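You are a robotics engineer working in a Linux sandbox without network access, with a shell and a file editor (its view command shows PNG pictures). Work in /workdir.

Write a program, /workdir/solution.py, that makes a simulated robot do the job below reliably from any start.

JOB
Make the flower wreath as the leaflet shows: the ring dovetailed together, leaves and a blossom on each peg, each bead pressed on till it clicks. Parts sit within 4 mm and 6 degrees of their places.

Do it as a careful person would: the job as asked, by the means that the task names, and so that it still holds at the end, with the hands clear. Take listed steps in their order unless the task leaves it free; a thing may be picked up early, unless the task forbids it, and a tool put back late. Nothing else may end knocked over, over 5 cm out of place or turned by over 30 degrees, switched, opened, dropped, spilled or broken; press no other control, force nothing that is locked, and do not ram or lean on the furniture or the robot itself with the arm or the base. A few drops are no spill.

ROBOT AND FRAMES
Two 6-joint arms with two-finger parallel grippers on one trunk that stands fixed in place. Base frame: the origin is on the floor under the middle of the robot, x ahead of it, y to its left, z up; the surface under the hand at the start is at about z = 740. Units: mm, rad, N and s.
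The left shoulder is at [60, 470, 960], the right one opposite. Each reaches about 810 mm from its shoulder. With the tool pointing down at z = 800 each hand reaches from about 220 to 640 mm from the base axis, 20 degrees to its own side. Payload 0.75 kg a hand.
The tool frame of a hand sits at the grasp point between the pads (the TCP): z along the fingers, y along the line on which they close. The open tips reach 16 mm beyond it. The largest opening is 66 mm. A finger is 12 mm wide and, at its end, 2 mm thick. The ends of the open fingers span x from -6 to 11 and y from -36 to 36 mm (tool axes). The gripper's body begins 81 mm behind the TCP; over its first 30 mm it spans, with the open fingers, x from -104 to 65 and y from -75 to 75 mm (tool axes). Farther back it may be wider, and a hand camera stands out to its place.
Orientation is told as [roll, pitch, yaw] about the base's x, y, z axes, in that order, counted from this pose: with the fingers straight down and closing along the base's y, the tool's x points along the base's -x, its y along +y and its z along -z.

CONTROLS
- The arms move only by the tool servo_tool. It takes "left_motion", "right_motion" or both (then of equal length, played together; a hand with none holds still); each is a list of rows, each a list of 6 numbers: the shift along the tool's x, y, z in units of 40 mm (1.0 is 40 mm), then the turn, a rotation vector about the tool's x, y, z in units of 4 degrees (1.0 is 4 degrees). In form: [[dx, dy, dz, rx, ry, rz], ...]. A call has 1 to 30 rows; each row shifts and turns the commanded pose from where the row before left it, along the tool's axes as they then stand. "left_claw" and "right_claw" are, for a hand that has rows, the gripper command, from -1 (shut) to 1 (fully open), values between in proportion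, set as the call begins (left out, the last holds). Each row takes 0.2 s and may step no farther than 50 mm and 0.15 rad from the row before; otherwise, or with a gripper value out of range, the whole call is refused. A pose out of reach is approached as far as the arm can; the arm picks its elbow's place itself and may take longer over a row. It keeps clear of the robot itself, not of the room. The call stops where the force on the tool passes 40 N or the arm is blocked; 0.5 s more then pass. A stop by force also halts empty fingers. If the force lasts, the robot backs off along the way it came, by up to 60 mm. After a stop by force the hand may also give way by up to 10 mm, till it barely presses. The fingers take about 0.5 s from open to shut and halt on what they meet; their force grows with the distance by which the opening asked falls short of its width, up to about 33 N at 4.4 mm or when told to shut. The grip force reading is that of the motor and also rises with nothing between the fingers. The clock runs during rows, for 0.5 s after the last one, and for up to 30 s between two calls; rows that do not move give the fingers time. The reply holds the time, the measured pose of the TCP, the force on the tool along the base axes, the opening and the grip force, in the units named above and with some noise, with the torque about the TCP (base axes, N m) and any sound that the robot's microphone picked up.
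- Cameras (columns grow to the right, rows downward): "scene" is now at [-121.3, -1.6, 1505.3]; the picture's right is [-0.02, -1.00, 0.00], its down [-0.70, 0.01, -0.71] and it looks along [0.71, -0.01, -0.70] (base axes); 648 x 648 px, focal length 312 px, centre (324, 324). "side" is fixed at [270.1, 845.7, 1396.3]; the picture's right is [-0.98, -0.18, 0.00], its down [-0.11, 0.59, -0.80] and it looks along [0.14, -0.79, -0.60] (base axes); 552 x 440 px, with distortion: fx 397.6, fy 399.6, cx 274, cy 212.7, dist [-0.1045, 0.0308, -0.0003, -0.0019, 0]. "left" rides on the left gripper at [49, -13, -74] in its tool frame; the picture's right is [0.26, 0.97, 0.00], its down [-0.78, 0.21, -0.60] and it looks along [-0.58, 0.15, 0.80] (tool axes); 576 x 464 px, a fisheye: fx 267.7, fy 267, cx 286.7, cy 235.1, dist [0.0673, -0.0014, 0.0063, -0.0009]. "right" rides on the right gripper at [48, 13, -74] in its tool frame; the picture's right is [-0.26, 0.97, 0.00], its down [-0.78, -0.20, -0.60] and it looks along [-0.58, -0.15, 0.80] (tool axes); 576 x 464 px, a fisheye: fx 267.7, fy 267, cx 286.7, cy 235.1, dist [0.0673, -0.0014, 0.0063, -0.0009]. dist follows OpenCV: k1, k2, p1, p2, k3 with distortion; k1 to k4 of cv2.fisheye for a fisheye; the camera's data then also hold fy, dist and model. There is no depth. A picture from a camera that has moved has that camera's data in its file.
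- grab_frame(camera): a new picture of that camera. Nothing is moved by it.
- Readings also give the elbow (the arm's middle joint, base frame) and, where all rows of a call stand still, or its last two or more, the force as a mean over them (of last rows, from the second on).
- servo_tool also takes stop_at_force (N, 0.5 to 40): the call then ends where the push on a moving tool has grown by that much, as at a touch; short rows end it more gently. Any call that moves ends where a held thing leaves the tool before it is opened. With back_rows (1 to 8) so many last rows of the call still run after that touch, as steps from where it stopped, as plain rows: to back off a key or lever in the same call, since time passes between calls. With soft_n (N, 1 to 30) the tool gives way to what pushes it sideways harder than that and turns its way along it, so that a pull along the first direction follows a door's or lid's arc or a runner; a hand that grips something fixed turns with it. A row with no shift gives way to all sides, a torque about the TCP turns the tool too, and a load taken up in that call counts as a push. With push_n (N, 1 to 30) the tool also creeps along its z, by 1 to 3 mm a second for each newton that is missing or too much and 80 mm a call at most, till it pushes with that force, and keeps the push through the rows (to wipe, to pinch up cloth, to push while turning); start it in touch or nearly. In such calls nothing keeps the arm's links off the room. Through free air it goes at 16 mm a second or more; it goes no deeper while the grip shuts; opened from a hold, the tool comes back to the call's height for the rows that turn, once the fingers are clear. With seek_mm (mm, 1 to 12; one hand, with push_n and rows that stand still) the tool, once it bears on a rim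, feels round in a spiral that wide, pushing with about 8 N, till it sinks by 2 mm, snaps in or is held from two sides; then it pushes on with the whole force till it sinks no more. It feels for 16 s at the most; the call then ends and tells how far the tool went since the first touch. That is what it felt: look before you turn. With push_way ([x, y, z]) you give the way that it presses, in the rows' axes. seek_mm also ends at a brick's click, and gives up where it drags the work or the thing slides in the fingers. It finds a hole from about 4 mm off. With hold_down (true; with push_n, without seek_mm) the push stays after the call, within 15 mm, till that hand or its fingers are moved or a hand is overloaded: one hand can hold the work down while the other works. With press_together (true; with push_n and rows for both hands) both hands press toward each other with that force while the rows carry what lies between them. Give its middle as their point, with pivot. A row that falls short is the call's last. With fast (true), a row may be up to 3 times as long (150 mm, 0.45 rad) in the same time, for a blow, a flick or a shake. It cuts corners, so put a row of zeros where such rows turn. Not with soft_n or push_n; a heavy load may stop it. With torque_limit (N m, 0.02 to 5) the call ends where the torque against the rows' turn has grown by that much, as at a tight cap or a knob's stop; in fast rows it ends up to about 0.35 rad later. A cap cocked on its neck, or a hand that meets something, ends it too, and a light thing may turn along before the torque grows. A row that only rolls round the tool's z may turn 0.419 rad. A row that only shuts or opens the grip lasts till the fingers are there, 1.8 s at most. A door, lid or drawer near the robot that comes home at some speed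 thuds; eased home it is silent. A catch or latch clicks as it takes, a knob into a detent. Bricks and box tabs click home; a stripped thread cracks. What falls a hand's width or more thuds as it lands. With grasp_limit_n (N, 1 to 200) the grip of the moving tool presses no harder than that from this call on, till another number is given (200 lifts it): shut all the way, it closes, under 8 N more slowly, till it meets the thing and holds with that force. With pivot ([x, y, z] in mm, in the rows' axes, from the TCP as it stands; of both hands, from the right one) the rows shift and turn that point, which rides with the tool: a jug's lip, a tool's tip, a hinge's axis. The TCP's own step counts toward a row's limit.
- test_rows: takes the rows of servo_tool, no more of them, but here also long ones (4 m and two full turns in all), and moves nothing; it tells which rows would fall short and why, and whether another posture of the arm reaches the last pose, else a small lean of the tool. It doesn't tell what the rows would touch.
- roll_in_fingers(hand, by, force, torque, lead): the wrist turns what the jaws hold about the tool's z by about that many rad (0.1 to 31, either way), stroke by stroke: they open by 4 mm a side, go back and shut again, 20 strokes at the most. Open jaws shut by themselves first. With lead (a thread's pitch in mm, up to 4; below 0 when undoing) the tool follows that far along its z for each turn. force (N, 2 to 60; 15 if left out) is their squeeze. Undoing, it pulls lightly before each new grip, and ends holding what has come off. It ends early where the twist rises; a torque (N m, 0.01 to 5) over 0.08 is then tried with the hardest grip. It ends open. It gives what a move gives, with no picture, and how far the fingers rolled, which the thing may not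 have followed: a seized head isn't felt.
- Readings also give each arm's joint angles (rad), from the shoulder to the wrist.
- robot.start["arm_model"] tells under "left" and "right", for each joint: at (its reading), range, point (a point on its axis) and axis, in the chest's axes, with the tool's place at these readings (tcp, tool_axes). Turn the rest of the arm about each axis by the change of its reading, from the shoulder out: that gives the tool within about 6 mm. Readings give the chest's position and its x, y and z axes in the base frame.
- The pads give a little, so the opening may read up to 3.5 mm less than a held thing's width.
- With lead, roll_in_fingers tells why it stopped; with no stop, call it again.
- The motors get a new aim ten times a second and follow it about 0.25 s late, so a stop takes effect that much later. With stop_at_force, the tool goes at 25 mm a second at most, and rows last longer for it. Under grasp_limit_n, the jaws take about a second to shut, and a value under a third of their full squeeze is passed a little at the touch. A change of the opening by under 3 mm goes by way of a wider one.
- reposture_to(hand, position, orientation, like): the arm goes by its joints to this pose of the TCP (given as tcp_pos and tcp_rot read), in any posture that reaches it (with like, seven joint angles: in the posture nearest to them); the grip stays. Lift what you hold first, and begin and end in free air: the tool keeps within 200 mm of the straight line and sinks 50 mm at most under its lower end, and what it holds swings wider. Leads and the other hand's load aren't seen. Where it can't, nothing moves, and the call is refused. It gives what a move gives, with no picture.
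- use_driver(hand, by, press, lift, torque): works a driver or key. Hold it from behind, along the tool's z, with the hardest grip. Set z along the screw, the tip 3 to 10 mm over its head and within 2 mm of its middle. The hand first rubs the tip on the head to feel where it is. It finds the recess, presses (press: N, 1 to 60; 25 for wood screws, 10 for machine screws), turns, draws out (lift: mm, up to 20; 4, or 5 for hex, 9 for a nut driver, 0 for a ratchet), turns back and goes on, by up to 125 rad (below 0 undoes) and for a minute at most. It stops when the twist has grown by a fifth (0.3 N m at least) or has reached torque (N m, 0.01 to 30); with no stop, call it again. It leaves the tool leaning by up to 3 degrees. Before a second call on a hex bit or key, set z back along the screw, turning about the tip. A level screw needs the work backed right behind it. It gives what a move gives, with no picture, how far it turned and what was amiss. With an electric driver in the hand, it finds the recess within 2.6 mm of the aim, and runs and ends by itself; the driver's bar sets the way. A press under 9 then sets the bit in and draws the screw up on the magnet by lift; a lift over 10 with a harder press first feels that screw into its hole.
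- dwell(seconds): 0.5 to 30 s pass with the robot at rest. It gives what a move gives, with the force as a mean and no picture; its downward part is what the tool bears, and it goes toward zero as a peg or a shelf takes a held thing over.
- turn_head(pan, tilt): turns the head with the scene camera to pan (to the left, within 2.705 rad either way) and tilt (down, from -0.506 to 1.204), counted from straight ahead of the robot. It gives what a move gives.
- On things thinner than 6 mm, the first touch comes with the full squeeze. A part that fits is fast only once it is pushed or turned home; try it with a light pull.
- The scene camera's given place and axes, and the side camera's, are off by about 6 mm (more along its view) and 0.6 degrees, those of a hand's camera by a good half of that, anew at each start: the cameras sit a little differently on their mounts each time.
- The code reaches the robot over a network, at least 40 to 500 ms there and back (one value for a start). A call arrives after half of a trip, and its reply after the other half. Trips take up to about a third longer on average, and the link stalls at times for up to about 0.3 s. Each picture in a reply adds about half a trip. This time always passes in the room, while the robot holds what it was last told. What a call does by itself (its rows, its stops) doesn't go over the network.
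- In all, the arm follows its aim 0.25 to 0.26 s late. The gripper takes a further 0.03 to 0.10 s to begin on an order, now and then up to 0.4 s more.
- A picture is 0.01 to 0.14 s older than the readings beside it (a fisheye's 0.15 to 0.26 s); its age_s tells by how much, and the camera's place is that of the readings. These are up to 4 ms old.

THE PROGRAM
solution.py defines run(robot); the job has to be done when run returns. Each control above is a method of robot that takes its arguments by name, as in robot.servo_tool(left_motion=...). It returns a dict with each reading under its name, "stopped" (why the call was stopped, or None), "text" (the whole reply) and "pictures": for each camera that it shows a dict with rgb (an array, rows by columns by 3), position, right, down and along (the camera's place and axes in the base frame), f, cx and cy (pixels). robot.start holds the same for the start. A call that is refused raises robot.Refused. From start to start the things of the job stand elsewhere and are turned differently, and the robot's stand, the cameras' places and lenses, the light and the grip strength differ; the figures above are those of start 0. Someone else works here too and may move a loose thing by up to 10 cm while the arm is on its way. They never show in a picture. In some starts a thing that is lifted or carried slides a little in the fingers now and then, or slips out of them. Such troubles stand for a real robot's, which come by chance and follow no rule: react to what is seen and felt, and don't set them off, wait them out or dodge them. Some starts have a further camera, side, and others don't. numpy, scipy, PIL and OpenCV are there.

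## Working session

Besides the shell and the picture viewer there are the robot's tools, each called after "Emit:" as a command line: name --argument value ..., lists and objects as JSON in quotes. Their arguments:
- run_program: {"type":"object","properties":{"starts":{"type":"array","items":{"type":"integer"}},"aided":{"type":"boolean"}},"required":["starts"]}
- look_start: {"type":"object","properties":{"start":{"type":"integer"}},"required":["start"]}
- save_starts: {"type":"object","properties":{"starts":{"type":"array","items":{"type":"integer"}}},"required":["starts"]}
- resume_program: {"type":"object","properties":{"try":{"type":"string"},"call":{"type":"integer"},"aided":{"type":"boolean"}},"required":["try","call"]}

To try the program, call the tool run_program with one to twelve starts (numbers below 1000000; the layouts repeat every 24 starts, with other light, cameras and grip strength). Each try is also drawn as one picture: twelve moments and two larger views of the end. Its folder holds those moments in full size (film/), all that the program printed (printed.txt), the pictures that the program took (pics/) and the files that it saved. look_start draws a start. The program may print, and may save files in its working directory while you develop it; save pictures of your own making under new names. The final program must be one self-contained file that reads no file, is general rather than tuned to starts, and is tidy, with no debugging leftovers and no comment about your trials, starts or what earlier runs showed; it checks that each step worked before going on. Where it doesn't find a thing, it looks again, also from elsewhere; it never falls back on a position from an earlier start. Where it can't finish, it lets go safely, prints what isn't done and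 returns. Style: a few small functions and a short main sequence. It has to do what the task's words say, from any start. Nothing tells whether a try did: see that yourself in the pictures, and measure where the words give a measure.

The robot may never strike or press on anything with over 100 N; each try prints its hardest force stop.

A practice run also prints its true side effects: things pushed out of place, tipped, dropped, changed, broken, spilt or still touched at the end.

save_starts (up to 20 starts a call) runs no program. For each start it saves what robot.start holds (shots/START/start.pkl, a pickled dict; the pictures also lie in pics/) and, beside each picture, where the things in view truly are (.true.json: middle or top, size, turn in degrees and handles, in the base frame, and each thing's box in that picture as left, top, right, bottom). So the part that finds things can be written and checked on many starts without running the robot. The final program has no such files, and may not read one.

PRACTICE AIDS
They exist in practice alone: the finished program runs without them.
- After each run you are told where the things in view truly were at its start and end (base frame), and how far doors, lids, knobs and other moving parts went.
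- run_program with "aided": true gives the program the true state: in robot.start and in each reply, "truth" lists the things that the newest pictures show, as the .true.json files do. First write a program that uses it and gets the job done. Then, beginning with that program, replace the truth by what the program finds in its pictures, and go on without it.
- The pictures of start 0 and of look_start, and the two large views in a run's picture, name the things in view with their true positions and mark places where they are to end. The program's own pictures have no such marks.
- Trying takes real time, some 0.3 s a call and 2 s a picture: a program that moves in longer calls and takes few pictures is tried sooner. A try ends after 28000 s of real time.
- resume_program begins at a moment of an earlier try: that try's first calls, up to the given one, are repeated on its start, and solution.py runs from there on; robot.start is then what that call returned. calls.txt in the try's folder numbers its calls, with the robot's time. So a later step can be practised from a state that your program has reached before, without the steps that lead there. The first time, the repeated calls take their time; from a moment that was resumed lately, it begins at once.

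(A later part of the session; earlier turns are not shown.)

View /workdir/tmp/m1.png

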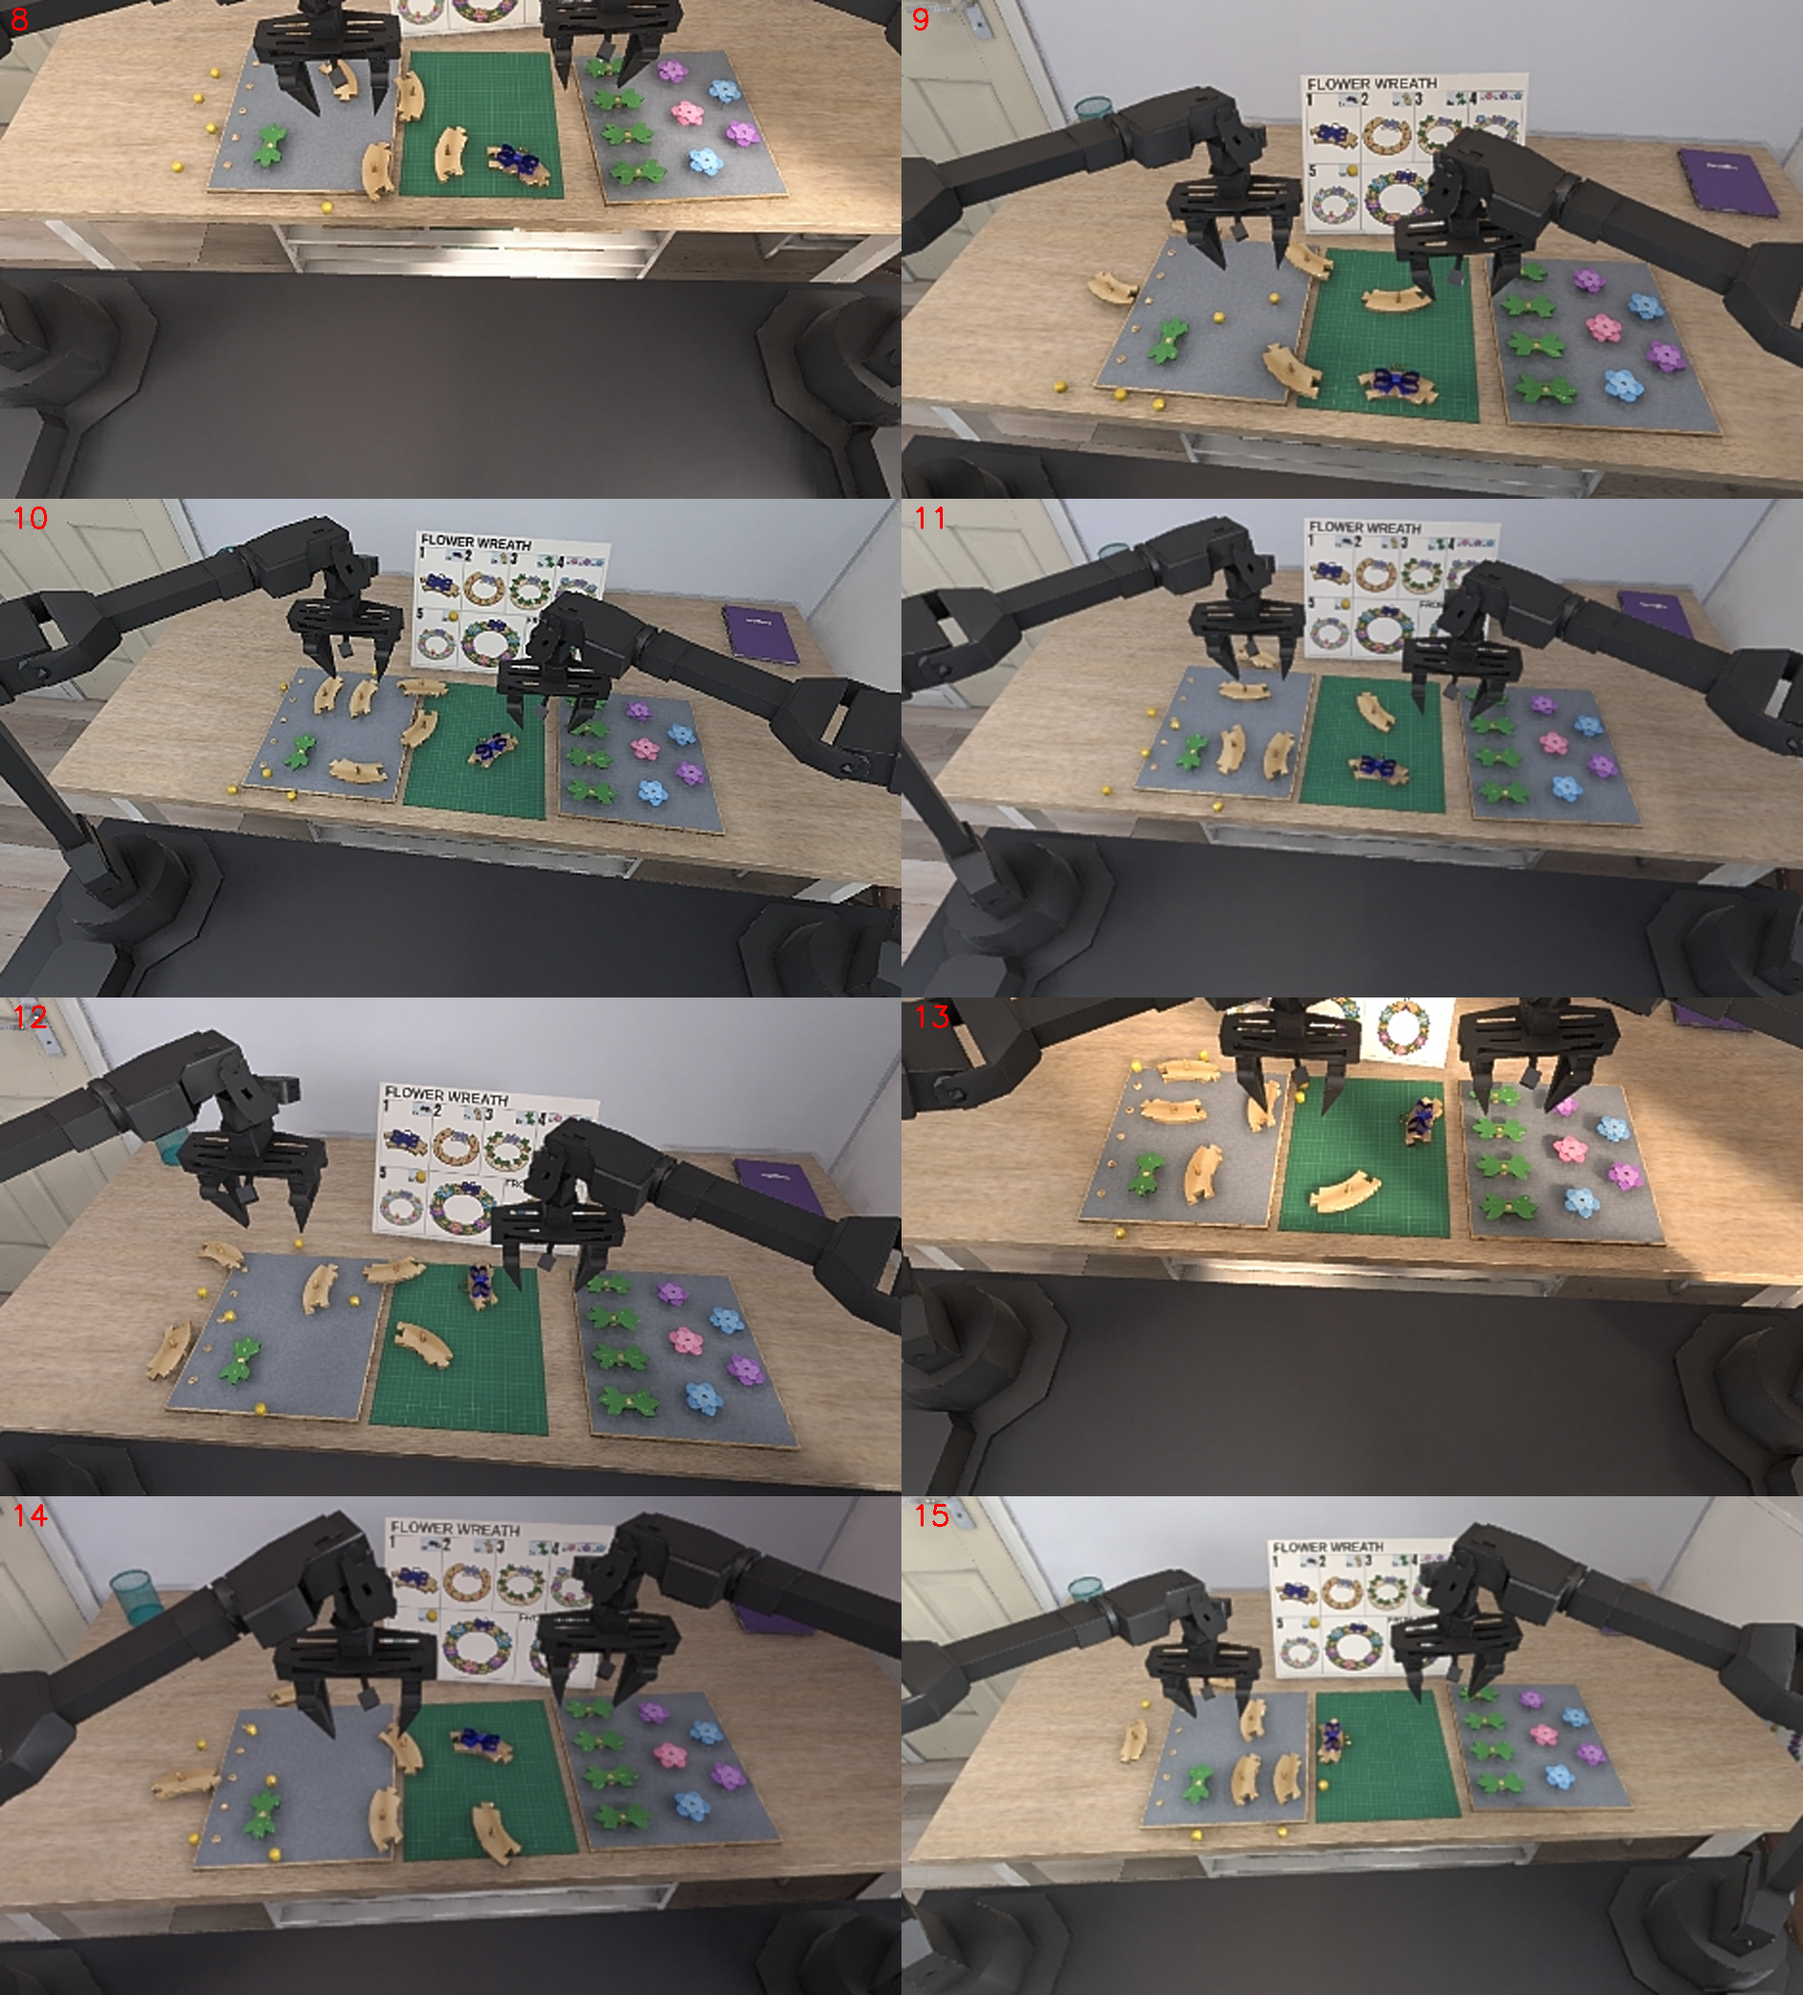

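View /workdir/tmp/m2.png

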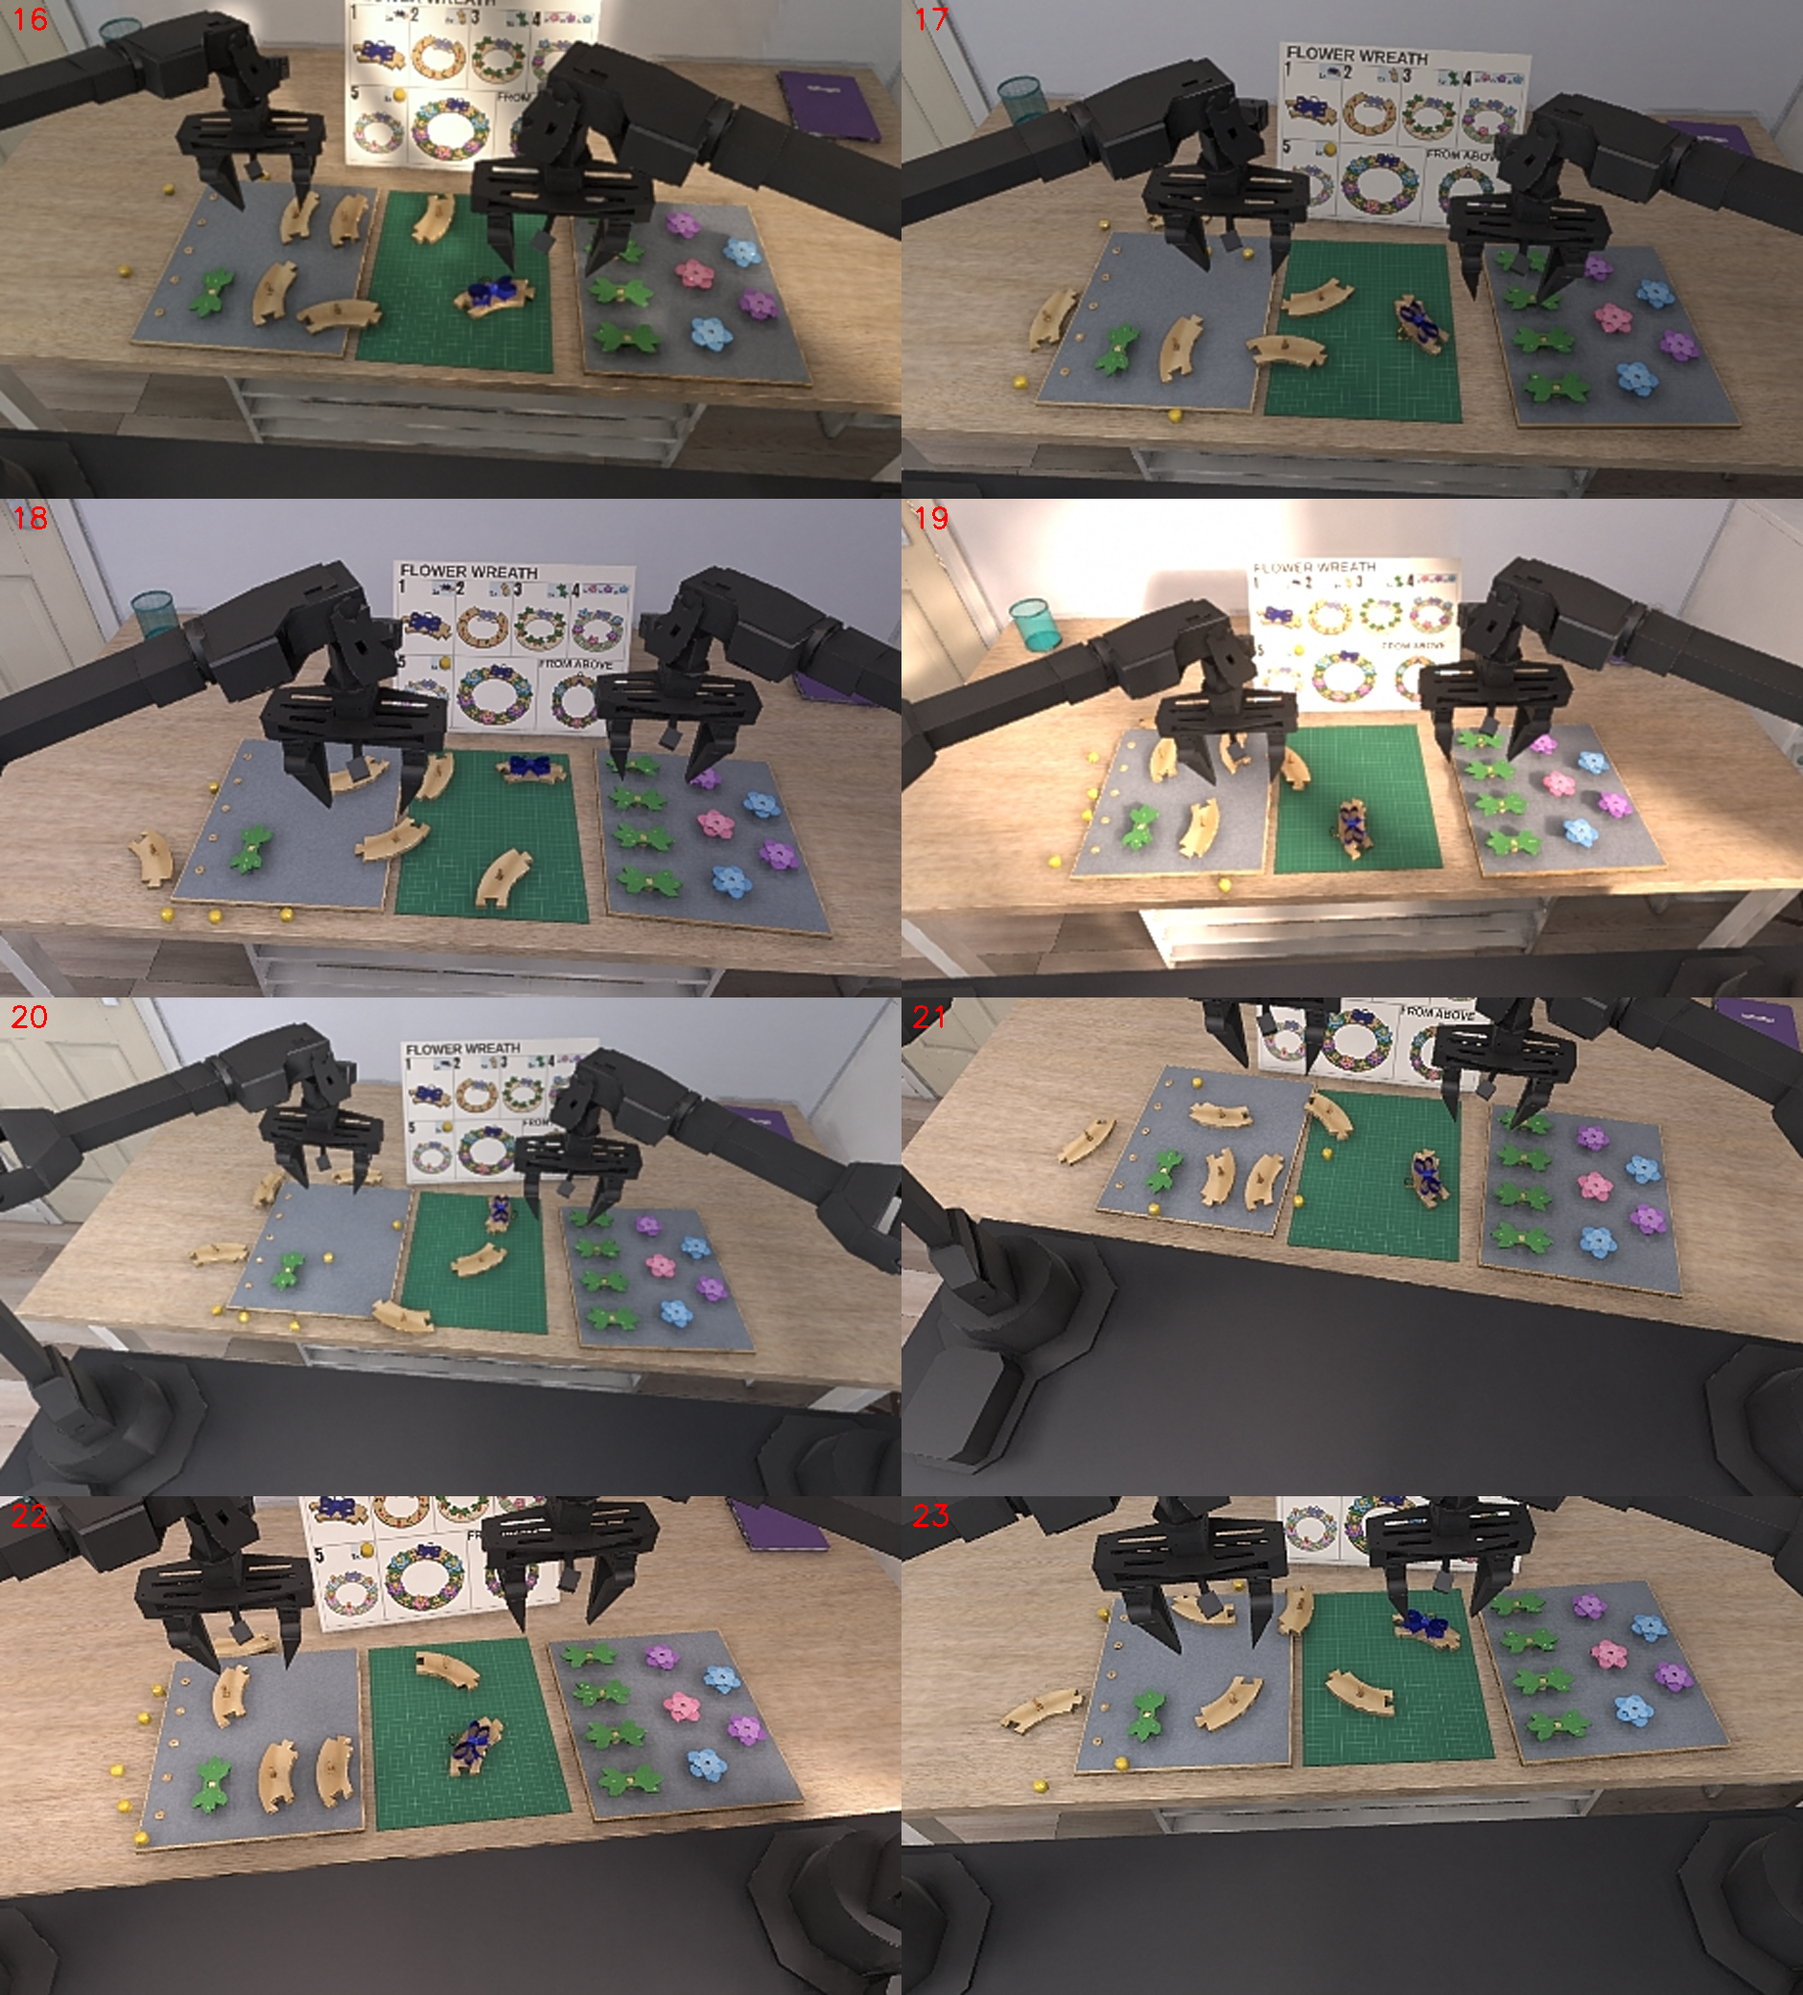

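```bash
cd /workdir && python3 -c "
import json,glob
for s in range(24):
    T={}
    for f in glob.glob(f'shots/{s}/pics/*.true.json'):
        j=json.load(open(f))
        for t in j['things']:
            T[(t['name'],tuple(t.get('centre',t.get('top'))))]=t
        if set(j)-{'things','time_s'}: print(j.keys())
    print('---',s)
    for k in sorted(T):
        t=T[k]
        if s<2 or 'segment' in k[0] or k[0] not in ('leaf spray','felt blossom'): print({a:b for a,b in t.items() if a not in('box','size')})
"
```

```text
--- 0
{'name': 'bow segment', 'centre': [606.0, -138.0, 756.0], 'yaw': -94.0, 'tilt': 0, 'foot_top_z': [743.0, 769.0]}
{'name': 'felt blossom', 'centre': [392.0, -420.0, 763.0], 'yaw': 25.0, 'tilt': 0, 'foot_top_z': [760.0, 766.0]}
{'name': 'felt blossom', 'centre': [447.0, -500.0, 763.0], 'yaw': 2.0, 'tilt': 0, 'foot_top_z': [760.0, 766.0]}
{'name': 'felt blossom', 'centre': [498.0, -420.0, 763.0], 'yaw': -21.0, 'tilt': 0, 'foot_top_z': [760.0, 766.0]}
{'name': 'felt blossom', 'centre': [549.0, -501.0, 763.0], 'yaw': -67.0, 'tilt': 0, 'foot_top_z': [760.0, 766.0]}
{'name': 'felt blossom', 'centre': [604.0, -421.0, 763.0], 'yaw': -44.0, 'tilt': 0, 'foot_top_z': [760.0, 766.0]}
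{'name': 'leaf spray', 'centre': [378.0, -306.0, 762.0], 'yaw': -90.0, 'tilt': 0, 'foot_top_z': [760.0, 764.0]}
{'name': 'leaf spray', 'centre': [400.0, 266.0, 762.0], 'yaw': 0.0, 'tilt': 0, 'foot_top_z': [760.0, 764.0]}
{'name': 'leaf spray', 'centre': [458.0, -306.0, 762.0], 'yaw': -90.0, 'tilt': 0, 'foot_top_z': [760.0, 764.0]}
{'name': 'leaf spray', 'centre': [538.0, -307.0, 762.0], 'yaw': -90.0, 'tilt': 0, 'foot_top_z': [760.0, 764.0]}
{'name': 'leaf spray', 'centre': [618.0, -307.0, 762.0], 'yaw': -90.0, 'tilt': 0, 'foot_top_z': [760.0, 764.0]}
{'name': 'ring segment', 'centre': [329.0, -119.0, 758.0], 'yaw': -81.0, 'tilt': 0, 'foot_top_z': [743.0, 773.0]}
{'name': 'ring segment', 'centre': [392.0, 114.0, 765.0], 'yaw': 50.0, 'tilt': 0, 'foot_top_z': [750.0, 780.0]}
{'name': 'ring segment', 'centre': [393.0, 422.0, 755.0], 'yaw': 101.0, 'tilt': 0, 'foot_top_z': [740.0, 770.0]}
{'name': 'ring segment', 'centre': [477.0, -112.0, 758.0], 'yaw': -59.0, 'tilt': 0, 'foot_top_z': [743.0, 773.0]}
{'name': 'ring segment', 'centre': [537.0, 281.0, 765.0], 'yaw': -167.0, 'tilt': 0, 'foot_top_z': [750.0, 780.0]}
--- 1
{'name': 'bow segment', 'centre': [478.0, 39.0, 756.0], 'yaw': -76.0, 'tilt': 0, 'foot_top_z': [743.0, 769.0]}
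{'name': 'felt blossom', 'centre': [368.0, -278.0, 763.0], 'yaw': 23.0, 'tilt': 0, 'foot_top_z': [760.0, 766.0]}
{'name': 'felt blossom', 'centre': [420.0, -360.0, 763.0], 'yaw': 0.0, 'tilt': 0, 'foot_top_z': [760.0, 766.0]}
{'name': 'felt blossom', 'centre': [474.0, -282.0, 763.0], 'yaw': -23.0, 'tilt': 0, 'foot_top_z': [760.0, 766.0]}
{'name': 'felt blossom', 'centre': [522.0, -365.0, 763.0], 'yaw': -69.0, 'tilt': 0, 'foot_top_z': [760.0, 766.0]}
{'name': 'felt blossom', 'centre': [580.0, -287.0, 763.0], 'yaw': -46.0, 'tilt': 0, 'foot_top_z': [760.0, 766.0]}
{'name': 'leaf spray', 'centre': [359.0, -164.0, 762.0], 'yaw': -92.0, 'tilt': 0, 'foot_top_z': [760.0, 764.0]}
{'name': 'leaf spray', 'centre': [400.0, 416.0, 762.0], 'yaw': 0.0, 'tilt': 0, 'foot_top_z': [760.0, 764.0]}
{'name': 'leaf spray', 'centre': [439.0, -167.0, 762.0], 'yaw': -92.0, 'tilt': 0, 'foot_top_z': [760.0, 764.0]}
{'name': 'leaf spray', 'centre': [518.0, -171.0, 762.0], 'yaw': -92.0, 'tilt': 0, 'foot_top_z': [760.0, 764.0]}
{'name': 'leaf spray', 'centre': [598.0, -174.0, 762.0], 'yaw': -92.0, 'tilt': 0, 'foot_top_z': [760.0, 764.0]}
{'name': 'ring segment', 'centre': [351.0, 197.0, 764.0], 'yaw': -96.0, 'tilt': 6, 'foot_top_z': [743.0, 785.0]}
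{'name': 'ring segment', 'centre': [400.0, 543.0, 762.0], 'yaw': 85.0, 'tilt': 6, 'foot_top_z': [739.0, 784.0]}
{'name': 'ring segment', 'centre': [494.0, 188.0, 763.0], 'yaw': 102.0, 'tilt': 5, 'foot_top_z': [743.0, 784.0]}
{'name': 'ring segment', 'centre': [511.0, 553.0, 755.0], 'yaw': -177.0, 'tilt': 0, 'foot_top_z': [740.0, 770.0]}
{'name': 'ring segment', 'centre': [581.0, 86.0, 758.0], 'yaw': -86.0, 'tilt': 0, 'foot_top_z': [743.0, 773.0]}
--- 2
{'name': 'bow segment', 'centre': [551.0, 63.0, 756.0], 'yaw': -8.0, 'tilt': 0, 'foot_top_z': [743.0, 769.0]}
{'name': 'ring segment', 'centre': [334.0, 74.0, 758.0], 'yaw': -90.0, 'tilt': 0, 'foot_top_z': [743.0, 773.0]}
{'name': 'ring segment', 'centre': [426.0, 251.0, 764.0], 'yaw': -5.0, 'tilt': 12, 'foot_top_z': [742.0, 785.0]}
{'name': 'ring segment', 'centre': [445.0, 146.0, 758.0], 'yaw': -91.0, 'tilt': 0, 'foot_top_z': [743.0, 773.0]}
{'name': 'ring segment', 'centre': [471.0, 610.0, 755.0], 'yaw': -168.0, 'tilt': 0, 'foot_top_z': [740.0, 770.0]}
{'name': 'ring segment', 'centre': [581.0, 178.0, 758.0], 'yaw': -174.0, 'tilt': 0, 'foot_top_z': [743.0, 773.0]}
--- 3
{'name': 'bow segment', 'centre': [457.0, -40.0, 756.0], 'yaw': -3.0, 'tilt': 0, 'foot_top_z': [743.0, 769.0]}
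{'name': 'ring segment', 'centre': [409.0, 278.0, 765.0], 'yaw': 0.0, 'tilt': 0, 'foot_top_z': [750.0, 780.0]}
{'name': 'ring segment', 'centre': [427.0, 176.0, 765.0], 'yaw': -143.0, 'tilt': 0, 'foot_top_z': [750.0, 780.0]}
{'name': 'ring segment', 'centre': [565.0, 16.0, 758.0], 'yaw': -93.0, 'tilt': 0, 'foot_top_z': [743.0, 773.0]}
{'name': 'ring segment', 'centre': [595.0, 174.0, 765.0], 'yaw': -22.0, 'tilt': 0, 'foot_top_z': [750.0, 780.0]}
{'name': 'ring segment', 'centre': [634.0, 480.0, 761.0], 'yaw': 7.0, 'tilt': 14, 'foot_top_z': [738.0, 784.0]}
--- 4
{'name': 'bow segment', 'centre': [559.0, -52.0, 756.0], 'yaw': -106.0, 'tilt': 0, 'foot_top_z': [743.0, 769.0]}
{'name': 'ring segment', 'centre': [339.0, 482.0, 755.0], 'yaw': -107.0, 'tilt': 0, 'foot_top_z': [740.0, 770.0]}
{'name': 'ring segment', 'centre': [418.0, -113.0, 758.0], 'yaw': -37.0, 'tilt': 0, 'foot_top_z': [743.0, 773.0]}
{'name': 'ring segment', 'centre': [421.0, 44.0, 758.0], 'yaw': 92.0, 'tilt': 0, 'foot_top_z': [743.0, 773.0]}
{'name': 'ring segment', 'centre': [515.0, 228.0, 765.0], 'yaw': 0.0, 'tilt': 0, 'foot_top_z': [750.0, 780.0]}
{'name': 'ring segment', 'centre': [633.0, 322.0, 762.0], 'yaw': -157.0, 'tilt': 7, 'foot_top_z': [739.0, 785.0]}
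--- 5
{'name': 'bow segment', 'centre': [527.0, 49.0, 756.0], 'yaw': 26.0, 'tilt': 0, 'foot_top_z': [743.0, 769.0]}
{'name': 'ring segment', 'centre': [418.0, 195.0, 763.0], 'yaw': 9.0, 'tilt': 9, 'foot_top_z': [742.0, 784.0]}
{'name': 'ring segment', 'centre': [551.0, 256.0, 765.0], 'yaw': -89.0, 'tilt': 0, 'foot_top_z': [750.0, 780.0]}
{'name': 'ring segment', 'centre': [552.0, 561.0, 755.0], 'yaw': -172.0, 'tilt': 0, 'foot_top_z': [740.0, 770.0]}
{'name': 'ring segment', 'centre': [559.0, 382.0, 765.0], 'yaw': -179.0, 'tilt': 0, 'foot_top_z': [750.0, 780.0]}
{'name': 'ring segment', 'centre': [690.0, 380.0, 755.0], 'yaw': 115.0, 'tilt': 0, 'foot_top_z': [740.0, 770.0]}
--- 6
{'name': 'bow segment', 'centre': [365.0, 23.0, 756.0], 'yaw': -16.0, 'tilt': 0, 'foot_top_z': [743.0, 769.0]}
{'name': 'ring segment', 'centre': [357.0, 223.0, 762.0], 'yaw': -69.0, 'tilt': 4, 'foot_top_z': [742.0, 783.0]}
{'name': 'ring segment', 'centre': [455.0, 307.0, 765.0], 'yaw': -99.0, 'tilt': 0, 'foot_top_z': [750.0, 780.0]}
{'name': 'ring segment', 'centre': [495.0, 176.0, 758.0], 'yaw': 176.0, 'tilt': 0, 'foot_top_z': [743.0, 773.0]}
{'name': 'ring segment', 'centre': [585.0, 436.0, 765.0], 'yaw': -35.0, 'tilt': 0, 'foot_top_z': [750.0, 780.0]}
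{'name': 'ring segment', 'centre': [611.0, 629.0, 755.0], 'yaw': 48.0, 'tilt': 0, 'foot_top_z': [740.0, 770.0]}
--- 7
{'name': 'bow segment', 'centre': [503.0, -95.0, 756.0], 'yaw': 162.0, 'tilt': 0, 'foot_top_z': [743.0, 769.0]}
{'name': 'ring segment', 'centre': [357.0, 124.0, 765.0], 'yaw': 95.0, 'tilt': 0, 'foot_top_z': [750.0, 780.0]}
{'name': 'ring segment', 'centre': [368.0, -21.0, 758.0], 'yaw': -93.0, 'tilt': 0, 'foot_top_z': [743.0, 773.0]}
{'name': 'ring segment', 'centre': [556.0, 214.0, 765.0], 'yaw': -172.0, 'tilt': 0, 'foot_top_z': [750.0, 780.0]}
{'name': 'ring segment', 'centre': [561.0, 100.0, 765.0], 'yaw': -66.0, 'tilt': 0, 'foot_top_z': [750.0, 780.0]}
{'name': 'ring segment', 'centre': [687.0, 279.0, 755.0], 'yaw': 83.0, 'tilt': 0, 'foot_top_z': [740.0, 770.0]}
--- 8
{'name': 'bow segment', 'centre': [432.0, -103.0, 756.0], 'yaw': -118.0, 'tilt': 0, 'foot_top_z': [743.0, 769.0]}
{'name': 'ring segment', 'centre': [405.0, 131.0, 765.0], 'yaw': 6.0, 'tilt': 0, 'foot_top_z': [750.0, 780.0]}
{'name': 'ring segment', 'centre': [448.0, 12.0, 758.0], 'yaw': -5.0, 'tilt': 0, 'foot_top_z': [743.0, 773.0]}
{'name': 'ring segment', 'centre': [575.0, 87.0, 762.0], 'yaw': -172.0, 'tilt': 9, 'foot_top_z': [742.0, 782.0]}
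{'name': 'ring segment', 'centre': [614.0, 219.0, 765.0], 'yaw': -150.0, 'tilt': 0, 'foot_top_z': [750.0, 780.0]}
{'name': 'ring segment', 'centre': [737.0, 315.0, 762.0], 'yaw': -176.0, 'tilt': 6, 'foot_top_z': [740.0, 784.0]}
--- 9
{'name': 'bow segment', 'centre': [367.0, -4.0, 756.0], 'yaw': -91.0, 'tilt': 0, 'foot_top_z': [743.0, 769.0]}
{'name': 'ring segment', 'centre': [368.0, 159.0, 765.0], 'yaw': 56.0, 'tilt': 0, 'foot_top_z': [750.0, 780.0]}
{'name': 'ring segment', 'centre': [506.0, 508.0, 760.0], 'yaw': 66.0, 'tilt': 6, 'foot_top_z': [739.0, 782.0]}
{'name': 'ring segment', 'centre': [530.0, 6.0, 758.0], 'yaw': 101.0, 'tilt': 0, 'foot_top_z': [743.0, 773.0]}
{'name': 'ring segment', 'centre': [606.0, 173.0, 765.0], 'yaw': 54.0, 'tilt': 0, 'foot_top_z': [750.0, 780.0]}
{'name': 'ring segment', 'centre': [673.0, 405.0, 762.0], 'yaw': 70.0, 'tilt': 11, 'foot_top_z': [738.0, 786.0]}
--- 10
{'name': 'bow segment', 'centre': [468.0, -12.0, 756.0], 'yaw': -43.0, 'tilt': 0, 'foot_top_z': [743.0, 769.0]}
{'name': 'ring segment', 'centre': [370.0, 241.0, 765.0], 'yaw': 90.0, 'tilt': 0, 'foot_top_z': [750.0, 780.0]}
{'name': 'ring segment', 'centre': [498.0, 138.0, 762.0], 'yaw': 162.0, 'tilt': 8, 'foot_top_z': [741.0, 783.0]}
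{'name': 'ring segment', 'centre': [565.0, 278.0, 765.0], 'yaw': 0.0, 'tilt': 0, 'foot_top_z': [750.0, 780.0]}
{'name': 'ring segment', 'centre': [565.0, 358.0, 765.0], 'yaw': 0.0, 'tilt': 0, 'foot_top_z': [750.0, 780.0]}
{'name': 'ring segment', 'centre': [616.0, 152.0, 764.0], 'yaw': -79.0, 'tilt': 6, 'foot_top_z': [742.0, 786.0]}
--- 11
{'name': 'bow segment', 'centre': [403.0, 1.0, 756.0], 'yaw': -96.0, 'tilt': 0, 'foot_top_z': [743.0, 769.0]}
{'name': 'ring segment', 'centre': [409.0, 198.0, 765.0], 'yaw': 0.0, 'tilt': 0, 'foot_top_z': [750.0, 780.0]}
{'name': 'ring segment', 'centre': [418.0, 293.0, 765.0], 'yaw': -170.0, 'tilt': 0, 'foot_top_z': [750.0, 780.0]}
{'name': 'ring segment', 'centre': [546.0, 17.0, 758.0], 'yaw': 37.0, 'tilt': 0, 'foot_top_z': [743.0, 773.0]}
{'name': 'ring segment', 'centre': [577.0, 302.0, 765.0], 'yaw': 90.0, 'tilt': 0, 'foot_top_z': [750.0, 780.0]}
{'name': 'ring segment', 'centre': [693.0, 303.0, 760.0], 'yaw': -118.0, 'tilt': 9, 'foot_top_z': [738.0, 783.0]}
--- 12
{'name': 'bow segment', 'centre': [550.0, -10.0, 756.0], 'yaw': 6.0, 'tilt': 0, 'foot_top_z': [743.0, 769.0]}
{'name': 'ring segment', 'centre': [373.0, 498.0, 755.0], 'yaw': -176.0, 'tilt': 0, 'foot_top_z': [740.0, 770.0]}
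{'name': 'ring segment', 'centre': [410.0, 79.0, 758.0], 'yaw': -122.0, 'tilt': 0, 'foot_top_z': [743.0, 773.0]}
{'name': 'ring segment', 'centre': [515.0, 278.0, 765.0], 'yaw': 0.0, 'tilt': 0, 'foot_top_z': [750.0, 780.0]}
{'name': 'ring segment', 'centre': [569.0, 148.0, 764.0], 'yaw': 116.0, 'tilt': 6, 'foot_top_z': [742.0, 786.0]}
{'name': 'ring segment', 'centre': [592.0, 497.0, 761.0], 'yaw': -116.0, 'tilt': 7, 'foot_top_z': [738.0, 784.0]}
--- 13
{'name': 'bow segment', 'centre': [550.0, -76.0, 756.0], 'yaw': -17.0, 'tilt': 0, 'foot_top_z': [743.0, 769.0]}
{'name': 'ring segment', 'centre': [389.0, 43.0, 758.0], 'yaw': 122.0, 'tilt': 0, 'foot_top_z': [743.0, 773.0]}
{'name': 'ring segment', 'centre': [409.0, 278.0, 765.0], 'yaw': 0.0, 'tilt': 0, 'foot_top_z': [750.0, 780.0]}
{'name': 'ring segment', 'centre': [544.0, 354.0, 765.0], 'yaw': 92.0, 'tilt': 0, 'foot_top_z': [750.0, 780.0]}
{'name': 'ring segment', 'centre': [565.0, 198.0, 765.0], 'yaw': 0.0, 'tilt': 0, 'foot_top_z': [750.0, 780.0]}
{'name': 'ring segment', 'centre': [642.0, 347.0, 765.0], 'yaw': -89.0, 'tilt': 0, 'foot_top_z': [750.0, 780.0]}
--- 14
{'name': 'bow segment', 'centre': [544.0, -95.0, 756.0], 'yaw': -112.0, 'tilt': 0, 'foot_top_z': [743.0, 769.0]}
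{'name': 'ring segment', 'centre': [353.0, -97.0, 758.0], 'yaw': 20.0, 'tilt': 0, 'foot_top_z': [743.0, 773.0]}
{'name': 'ring segment', 'centre': [387.0, 72.0, 765.0], 'yaw': 3.0, 'tilt': 0, 'foot_top_z': [750.0, 780.0]}
{'name': 'ring segment', 'centre': [477.0, 412.0, 761.0], 'yaw': -81.0, 'tilt': 5, 'foot_top_z': [740.0, 781.0]}
{'name': 'ring segment', 'centre': [534.0, 47.0, 763.0], 'yaw': -151.0, 'tilt': 9, 'foot_top_z': [740.0, 786.0]}
{'name': 'ring segment', 'centre': [690.0, 249.0, 755.0], 'yaw': -83.0, 'tilt': 0, 'foot_top_z': [740.0, 770.0]}
--- 15
{'name': 'bow segment', 'centre': [503.0, 5.0, 756.0], 'yaw': 179.0, 'tilt': 0, 'foot_top_z': [743.0, 769.0]}
{'name': 'ring segment', 'centre': [409.0, 98.0, 765.0], 'yaw': 0.0, 'tilt': 0, 'foot_top_z': [750.0, 780.0]}
{'name': 'ring segment', 'centre': [409.0, 178.0, 765.0], 'yaw': 0.0, 'tilt': 0, 'foot_top_z': [750.0, 780.0]}
{'name': 'ring segment', 'centre': [526.0, 424.0, 755.0], 'yaw': -172.0, 'tilt': 0, 'foot_top_z': [740.0, 770.0]}
{'name': 'ring segment', 'centre': [565.0, 178.0, 765.0], 'yaw': 0.0, 'tilt': 0, 'foot_top_z': [750.0, 780.0]}
{'name': 'ring segment', 'centre': [704.0, 253.0, 755.0], 'yaw': 75.0, 'tilt': 0, 'foot_top_z': [740.0, 770.0]}
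--- 16
{'name': 'bow segment', 'centre': [468.0, -30.0, 756.0], 'yaw': -67.0, 'tilt': 0, 'foot_top_z': [743.0, 769.0]}
{'name': 'ring segment', 'centre': [407.0, 185.0, 765.0], 'yaw': -77.0, 'tilt': 0, 'foot_top_z': [750.0, 780.0]}
{'name': 'ring segment', 'centre': [442.0, 287.0, 765.0], 'yaw': -1.0, 'tilt': 0, 'foot_top_z': [750.0, 780.0]}
{'name': 'ring segment', 'centre': [597.0, 205.0, 765.0], 'yaw': -1.0, 'tilt': 0, 'foot_top_z': [750.0, 780.0]}
{'name': 'ring segment', 'centre': [598.0, 285.0, 765.0], 'yaw': -1.0, 'tilt': 0, 'foot_top_z': [750.0, 780.0]}
{'name': 'ring segment', 'centre': [619.0, 66.0, 758.0], 'yaw': 166.0, 'tilt': 0, 'foot_top_z': [743.0, 773.0]}
--- 17
{'name': 'bow segment', 'centre': [470.0, -65.0, 756.0], 'yaw': 32.0, 'tilt': 0, 'foot_top_z': [743.0, 769.0]}
{'name': 'ring segment', 'centre': [409.0, 278.0, 765.0], 'yaw': 0.0, 'tilt': 0, 'foot_top_z': [750.0, 780.0]}
{'name': 'ring segment', 'centre': [412.0, 123.0, 763.0], 'yaw': -88.0, 'tilt': 4, 'foot_top_z': [743.0, 782.0]}
{'name': 'ring segment', 'centre': [460.0, 490.0, 755.0], 'yaw': 1.0, 'tilt': 0, 'foot_top_z': [740.0, 770.0]}
{'name': 'ring segment', 'centre': [517.0, 87.0, 758.0], 'yaw': 120.0, 'tilt': 0, 'foot_top_z': [743.0, 773.0]}
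{'name': 'ring segment', 'centre': [700.0, 354.0, 755.0], 'yaw': -80.0, 'tilt': 0, 'foot_top_z': [740.0, 770.0]}
--- 18
{'name': 'bow segment', 'centre': [658.0, -105.0, 756.0], 'yaw': -87.0, 'tilt': 0, 'foot_top_z': [743.0, 769.0]}
{'name': 'ring segment', 'centre': [427.0, -56.0, 758.0], 'yaw': -28.0, 'tilt': 0, 'foot_top_z': [743.0, 773.0]}
{'name': 'ring segment', 'centre': [437.0, 464.0, 755.0], 'yaw': -142.0, 'tilt': 0, 'foot_top_z': [740.0, 770.0]}
{'name': 'ring segment', 'centre': [482.0, 110.0, 765.0], 'yaw': 126.0, 'tilt': 0, 'foot_top_z': [750.0, 780.0]}
{'name': 'ring segment', 'centre': [616.0, 189.0, 765.0], 'yaw': 130.0, 'tilt': 0, 'foot_top_z': [750.0, 780.0]}
{'name': 'ring segment', 'centre': [630.0, 57.0, 758.0], 'yaw': 165.0, 'tilt': 0, 'foot_top_z': [743.0, 773.0]}
--- 19
{'name': 'bow segment', 'centre': [444.0, -27.0, 756.0], 'yaw': 5.0, 'tilt': 0, 'foot_top_z': [743.0, 769.0]}
{'name': 'ring segment', 'centre': [450.0, 219.0, 765.0], 'yaw': 175.0, 'tilt': 0, 'foot_top_z': [750.0, 780.0]}
{'name': 'ring segment', 'centre': [590.0, 77.0, 762.0], 'yaw': -147.0, 'tilt': 7, 'foot_top_z': [741.0, 783.0]}
{'name': 'ring segment', 'centre': [615.0, 308.0, 765.0], 'yaw': 0.0, 'tilt': 0, 'foot_top_z': [750.0, 780.0]}
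{'name': 'ring segment', 'centre': [634.0, 184.0, 765.0], 'yaw': 11.0, 'tilt': 0, 'foot_top_z': [750.0, 780.0]}
{'name': 'ring segment', 'centre': [725.0, 324.0, 761.0], 'yaw': 94.0, 'tilt': 13, 'foot_top_z': [739.0, 783.0]}
--- 20
{'name': 'bow segment', 'centre': [597.0, -40.0, 756.0], 'yaw': 179.0, 'tilt': 0, 'foot_top_z': [743.0, 769.0]}
{'name': 'ring segment', 'centre': [320.0, 132.0, 763.0], 'yaw': 80.0, 'tilt': 6, 'foot_top_z': [741.0, 784.0]}
{'name': 'ring segment', 'centre': [437.0, 526.0, 755.0], 'yaw': -76.0, 'tilt': 0, 'foot_top_z': [740.0, 770.0]}
{'name': 'ring segment', 'centre': [464.0, 4.0, 758.0], 'yaw': 127.0, 'tilt': 0, 'foot_top_z': [743.0, 773.0]}
{'name': 'ring segment', 'centre': [627.0, 488.0, 760.0], 'yaw': 3.0, 'tilt': 9, 'foot_top_z': [737.0, 782.0]}
{'name': 'ring segment', 'centre': [687.0, 297.0, 755.0], 'yaw': -82.0, 'tilt': 0, 'foot_top_z': [740.0, 770.0]}
--- 21
{'name': 'bow segment', 'centre': [414.0, -12.0, 756.0], 'yaw': 19.0, 'tilt': 0, 'foot_top_z': [743.0, 769.0]}
{'name': 'ring segment', 'centre': [357.0, 324.0, 765.0], 'yaw': -169.0, 'tilt': 0, 'foot_top_z': [750.0, 780.0]}
{'name': 'ring segment', 'centre': [359.0, 248.0, 765.0], 'yaw': 0.0, 'tilt': 0, 'foot_top_z': [750.0, 780.0]}
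{'name': 'ring segment', 'centre': [401.0, 581.0, 755.0], 'yaw': 160.0, 'tilt': 0, 'foot_top_z': [740.0, 770.0]}
{'name': 'ring segment', 'centre': [489.0, 360.0, 765.0], 'yaw': 92.0, 'tilt': 0, 'foot_top_z': [750.0, 780.0]}
{'name': 'ring segment', 'centre': [524.0, 171.0, 762.0], 'yaw': -129.0, 'tilt': 5, 'foot_top_z': [742.0, 782.0]}
--- 22
{'name': 'bow segment', 'centre': [388.0, -98.0, 756.0], 'yaw': -34.0, 'tilt': 0, 'foot_top_z': [743.0, 769.0]}
{'name': 'ring segment', 'centre': [359.0, 98.0, 765.0], 'yaw': 0.0, 'tilt': 0, 'foot_top_z': [750.0, 780.0]}
{'name': 'ring segment', 'centre': [359.0, 178.0, 765.0], 'yaw': 0.0, 'tilt': 0, 'foot_top_z': [750.0, 780.0]}
{'name': 'ring segment', 'centre': [515.0, 258.0, 765.0], 'yaw': 0.0, 'tilt': 0, 'foot_top_z': [750.0, 780.0]}
{'name': 'ring segment', 'centre': [539.0, -78.0, 758.0], 'yaw': -123.0, 'tilt': 0, 'foot_top_z': [743.0, 773.0]}
{'name': 'ring segment', 'centre': [630.0, 257.0, 761.0], 'yaw': 99.0, 'tilt': 11, 'foot_top_z': [739.0, 782.0]}
--- 23
{'name': 'bow segment', 'centre': [562.0, -156.0, 756.0], 'yaw': -116.0, 'tilt': 0, 'foot_top_z': [743.0, 769.0]}
{'name': 'ring segment', 'centre': [420.0, 149.0, 765.0], 'yaw': 141.0, 'tilt': 0, 'foot_top_z': [750.0, 780.0]}
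{'name': 'ring segment', 'centre': [427.0, 426.0, 755.0], 'yaw': -60.0, 'tilt': 0, 'foot_top_z': [740.0, 770.0]}
{'name': 'ring segment', 'centre': [433.0, -43.0, 758.0], 'yaw': 58.0, 'tilt': 0, 'foot_top_z': [743.0, 773.0]}
{'name': 'ring segment', 'centre': [607.0, 51.0, 764.0], 'yaw': 171.0, 'tilt': 13, 'foot_top_z': [741.0, 786.0]}
{'name': 'ring segment', 'centre': [609.0, 203.0, 765.0], 'yaw': 70.0, 'tilt': 0, 'foot_top_z': [750.0, 780.0]}
```

```bash
cd /workdir && mkdir -p dev && cat > dev/base0.py <<'EOF'
import numpy as np, pickle, time
from scipy.spatial.transform import Rotation as Rot
R0=np.diag([-1.,1,-1])
def Rof(rpy): return Rot.from_euler('xyz',rpy).as_matrix()@R0
class Arm:
    def __init__(s,robot,side):
        s.robot,s.side=robot,side; s.last=robot.start
        s.cp,s.cR=s.pose()
    def pose(s,r=None):
        r=r or s.last
        return np.array(r[s.side+'_tcp_pos'],float),Rof(r[s.side+'_tcp_rot'])
    def rows(s,p,R,step=40,ang=0.13):
        rv=Rot.from_matrix(s.cR.T@R).as_rotvec()
        n=int(max(1,np.ceil(np.linalg.norm(p-s.cp)/step),np.ceil(np.linalg.norm(rv)/ang)))
        out=[];Rk=s.cR
        for k in range(n):
            out.append(list(Rk.T@(p-s.cp)/n/40)+list(np.degrees(rv/n)/4)); Rk=Rk@Rot.from_rotvec(rv/n).as_matrix()
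        return out
    def go(s,p,R=None,step=40,hold=0,claw=None,**kw):
        p=np.array(p,float); R=s.cR if R is None else R
        rows=s.rows(p,R,step)+[[0]*6]*hold
        while rows:
            a={s.side+'_motion':[[float(x) for x in r] for r in rows[:30]]}; rows=rows[30:]
            if claw is not None: a[s.side+'_claw']=claw
            s.last=s.robot.servo_tool(**a,**kw)
        s.cp,s.cR=p,R
        q,Q=s.pose()
        print(s.side,'cmd',p.round(1),'err',(q-p).round(1),np.degrees(Rot.from_matrix(Q@R.T).as_rotvec()).round(2),'F',s.last[s.side+'_ft_force'],'t',s.last['clock'],s.last['stopped'],list(s.last['pictures']))
        return s.last
LOG=[]
def snap(robot,cam,tag=''):
    r=robot.grab_frame(camera=cam); LOG.append((tag,cam,r)); return r
def dump(name='log.pkl'): pickle.dump(LOG,open(name,'wb'))
EOF
cat dev/base0.py > solution.py; cat >> solution.py <<'EOF'
def run(robot):
    L,R=Arm(robot,'left'),Arm(robot,'right')
    t=time.time()
    r=L.go([330,400,1020],Rof([0,0,0])); print(r['text']); print(r.keys()); print(time.time()-t)
    R.go([560,-100,900],Rof([0,-0.5,0])); r=snap(robot,'right'); print(r['text']); print(r.keys()); print(time.time()-t)
    R.go([640,-30,880],Rof([0,-0.5,0])); snap(robot,'right')
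    R.go([640,-130,880],Rof([0,-0.5,0])); snap(robot,'right')
    R.go([640,-130,810],Rof([0,-0.5,0])); snap(robot,'right')
    R.go([640,-30,810],Rof([0,-0.5,0])); snap(robot,'right')
    R.go([560,-100,880],Rof([0,0,0])); snap(robot,'right')
    R.go([477,-112,810],Rof([0,0,0])); snap(robot,'right')
    R.go([606,-138,810],Rof([0,0,0])); snap(robot,'right')
    R.go([458,-306,805],Rof([0,0,0])); snap(robot,'right')
    R.go([498,-420,805],Rof([0,0,0])); snap(robot,'right')
    R.go([330,-450,1000],Rof([0,0,0]))
    robot.turn_head(pan=0,tilt=0.9)
    snap(robot,'scene')
    L.go([537,281,815],Rof([0,0,0])); snap(robot,'left')
    L.go([400,30,800],Rof([0,0,0])); snap(robot,'left')
    L.go([400,30,800],Rof([0,0,0]),claw=-1,hold=3); snap(robot,'left')
    print(time.time()-t)
    dump()
EOF
```

```text
(no output)
```

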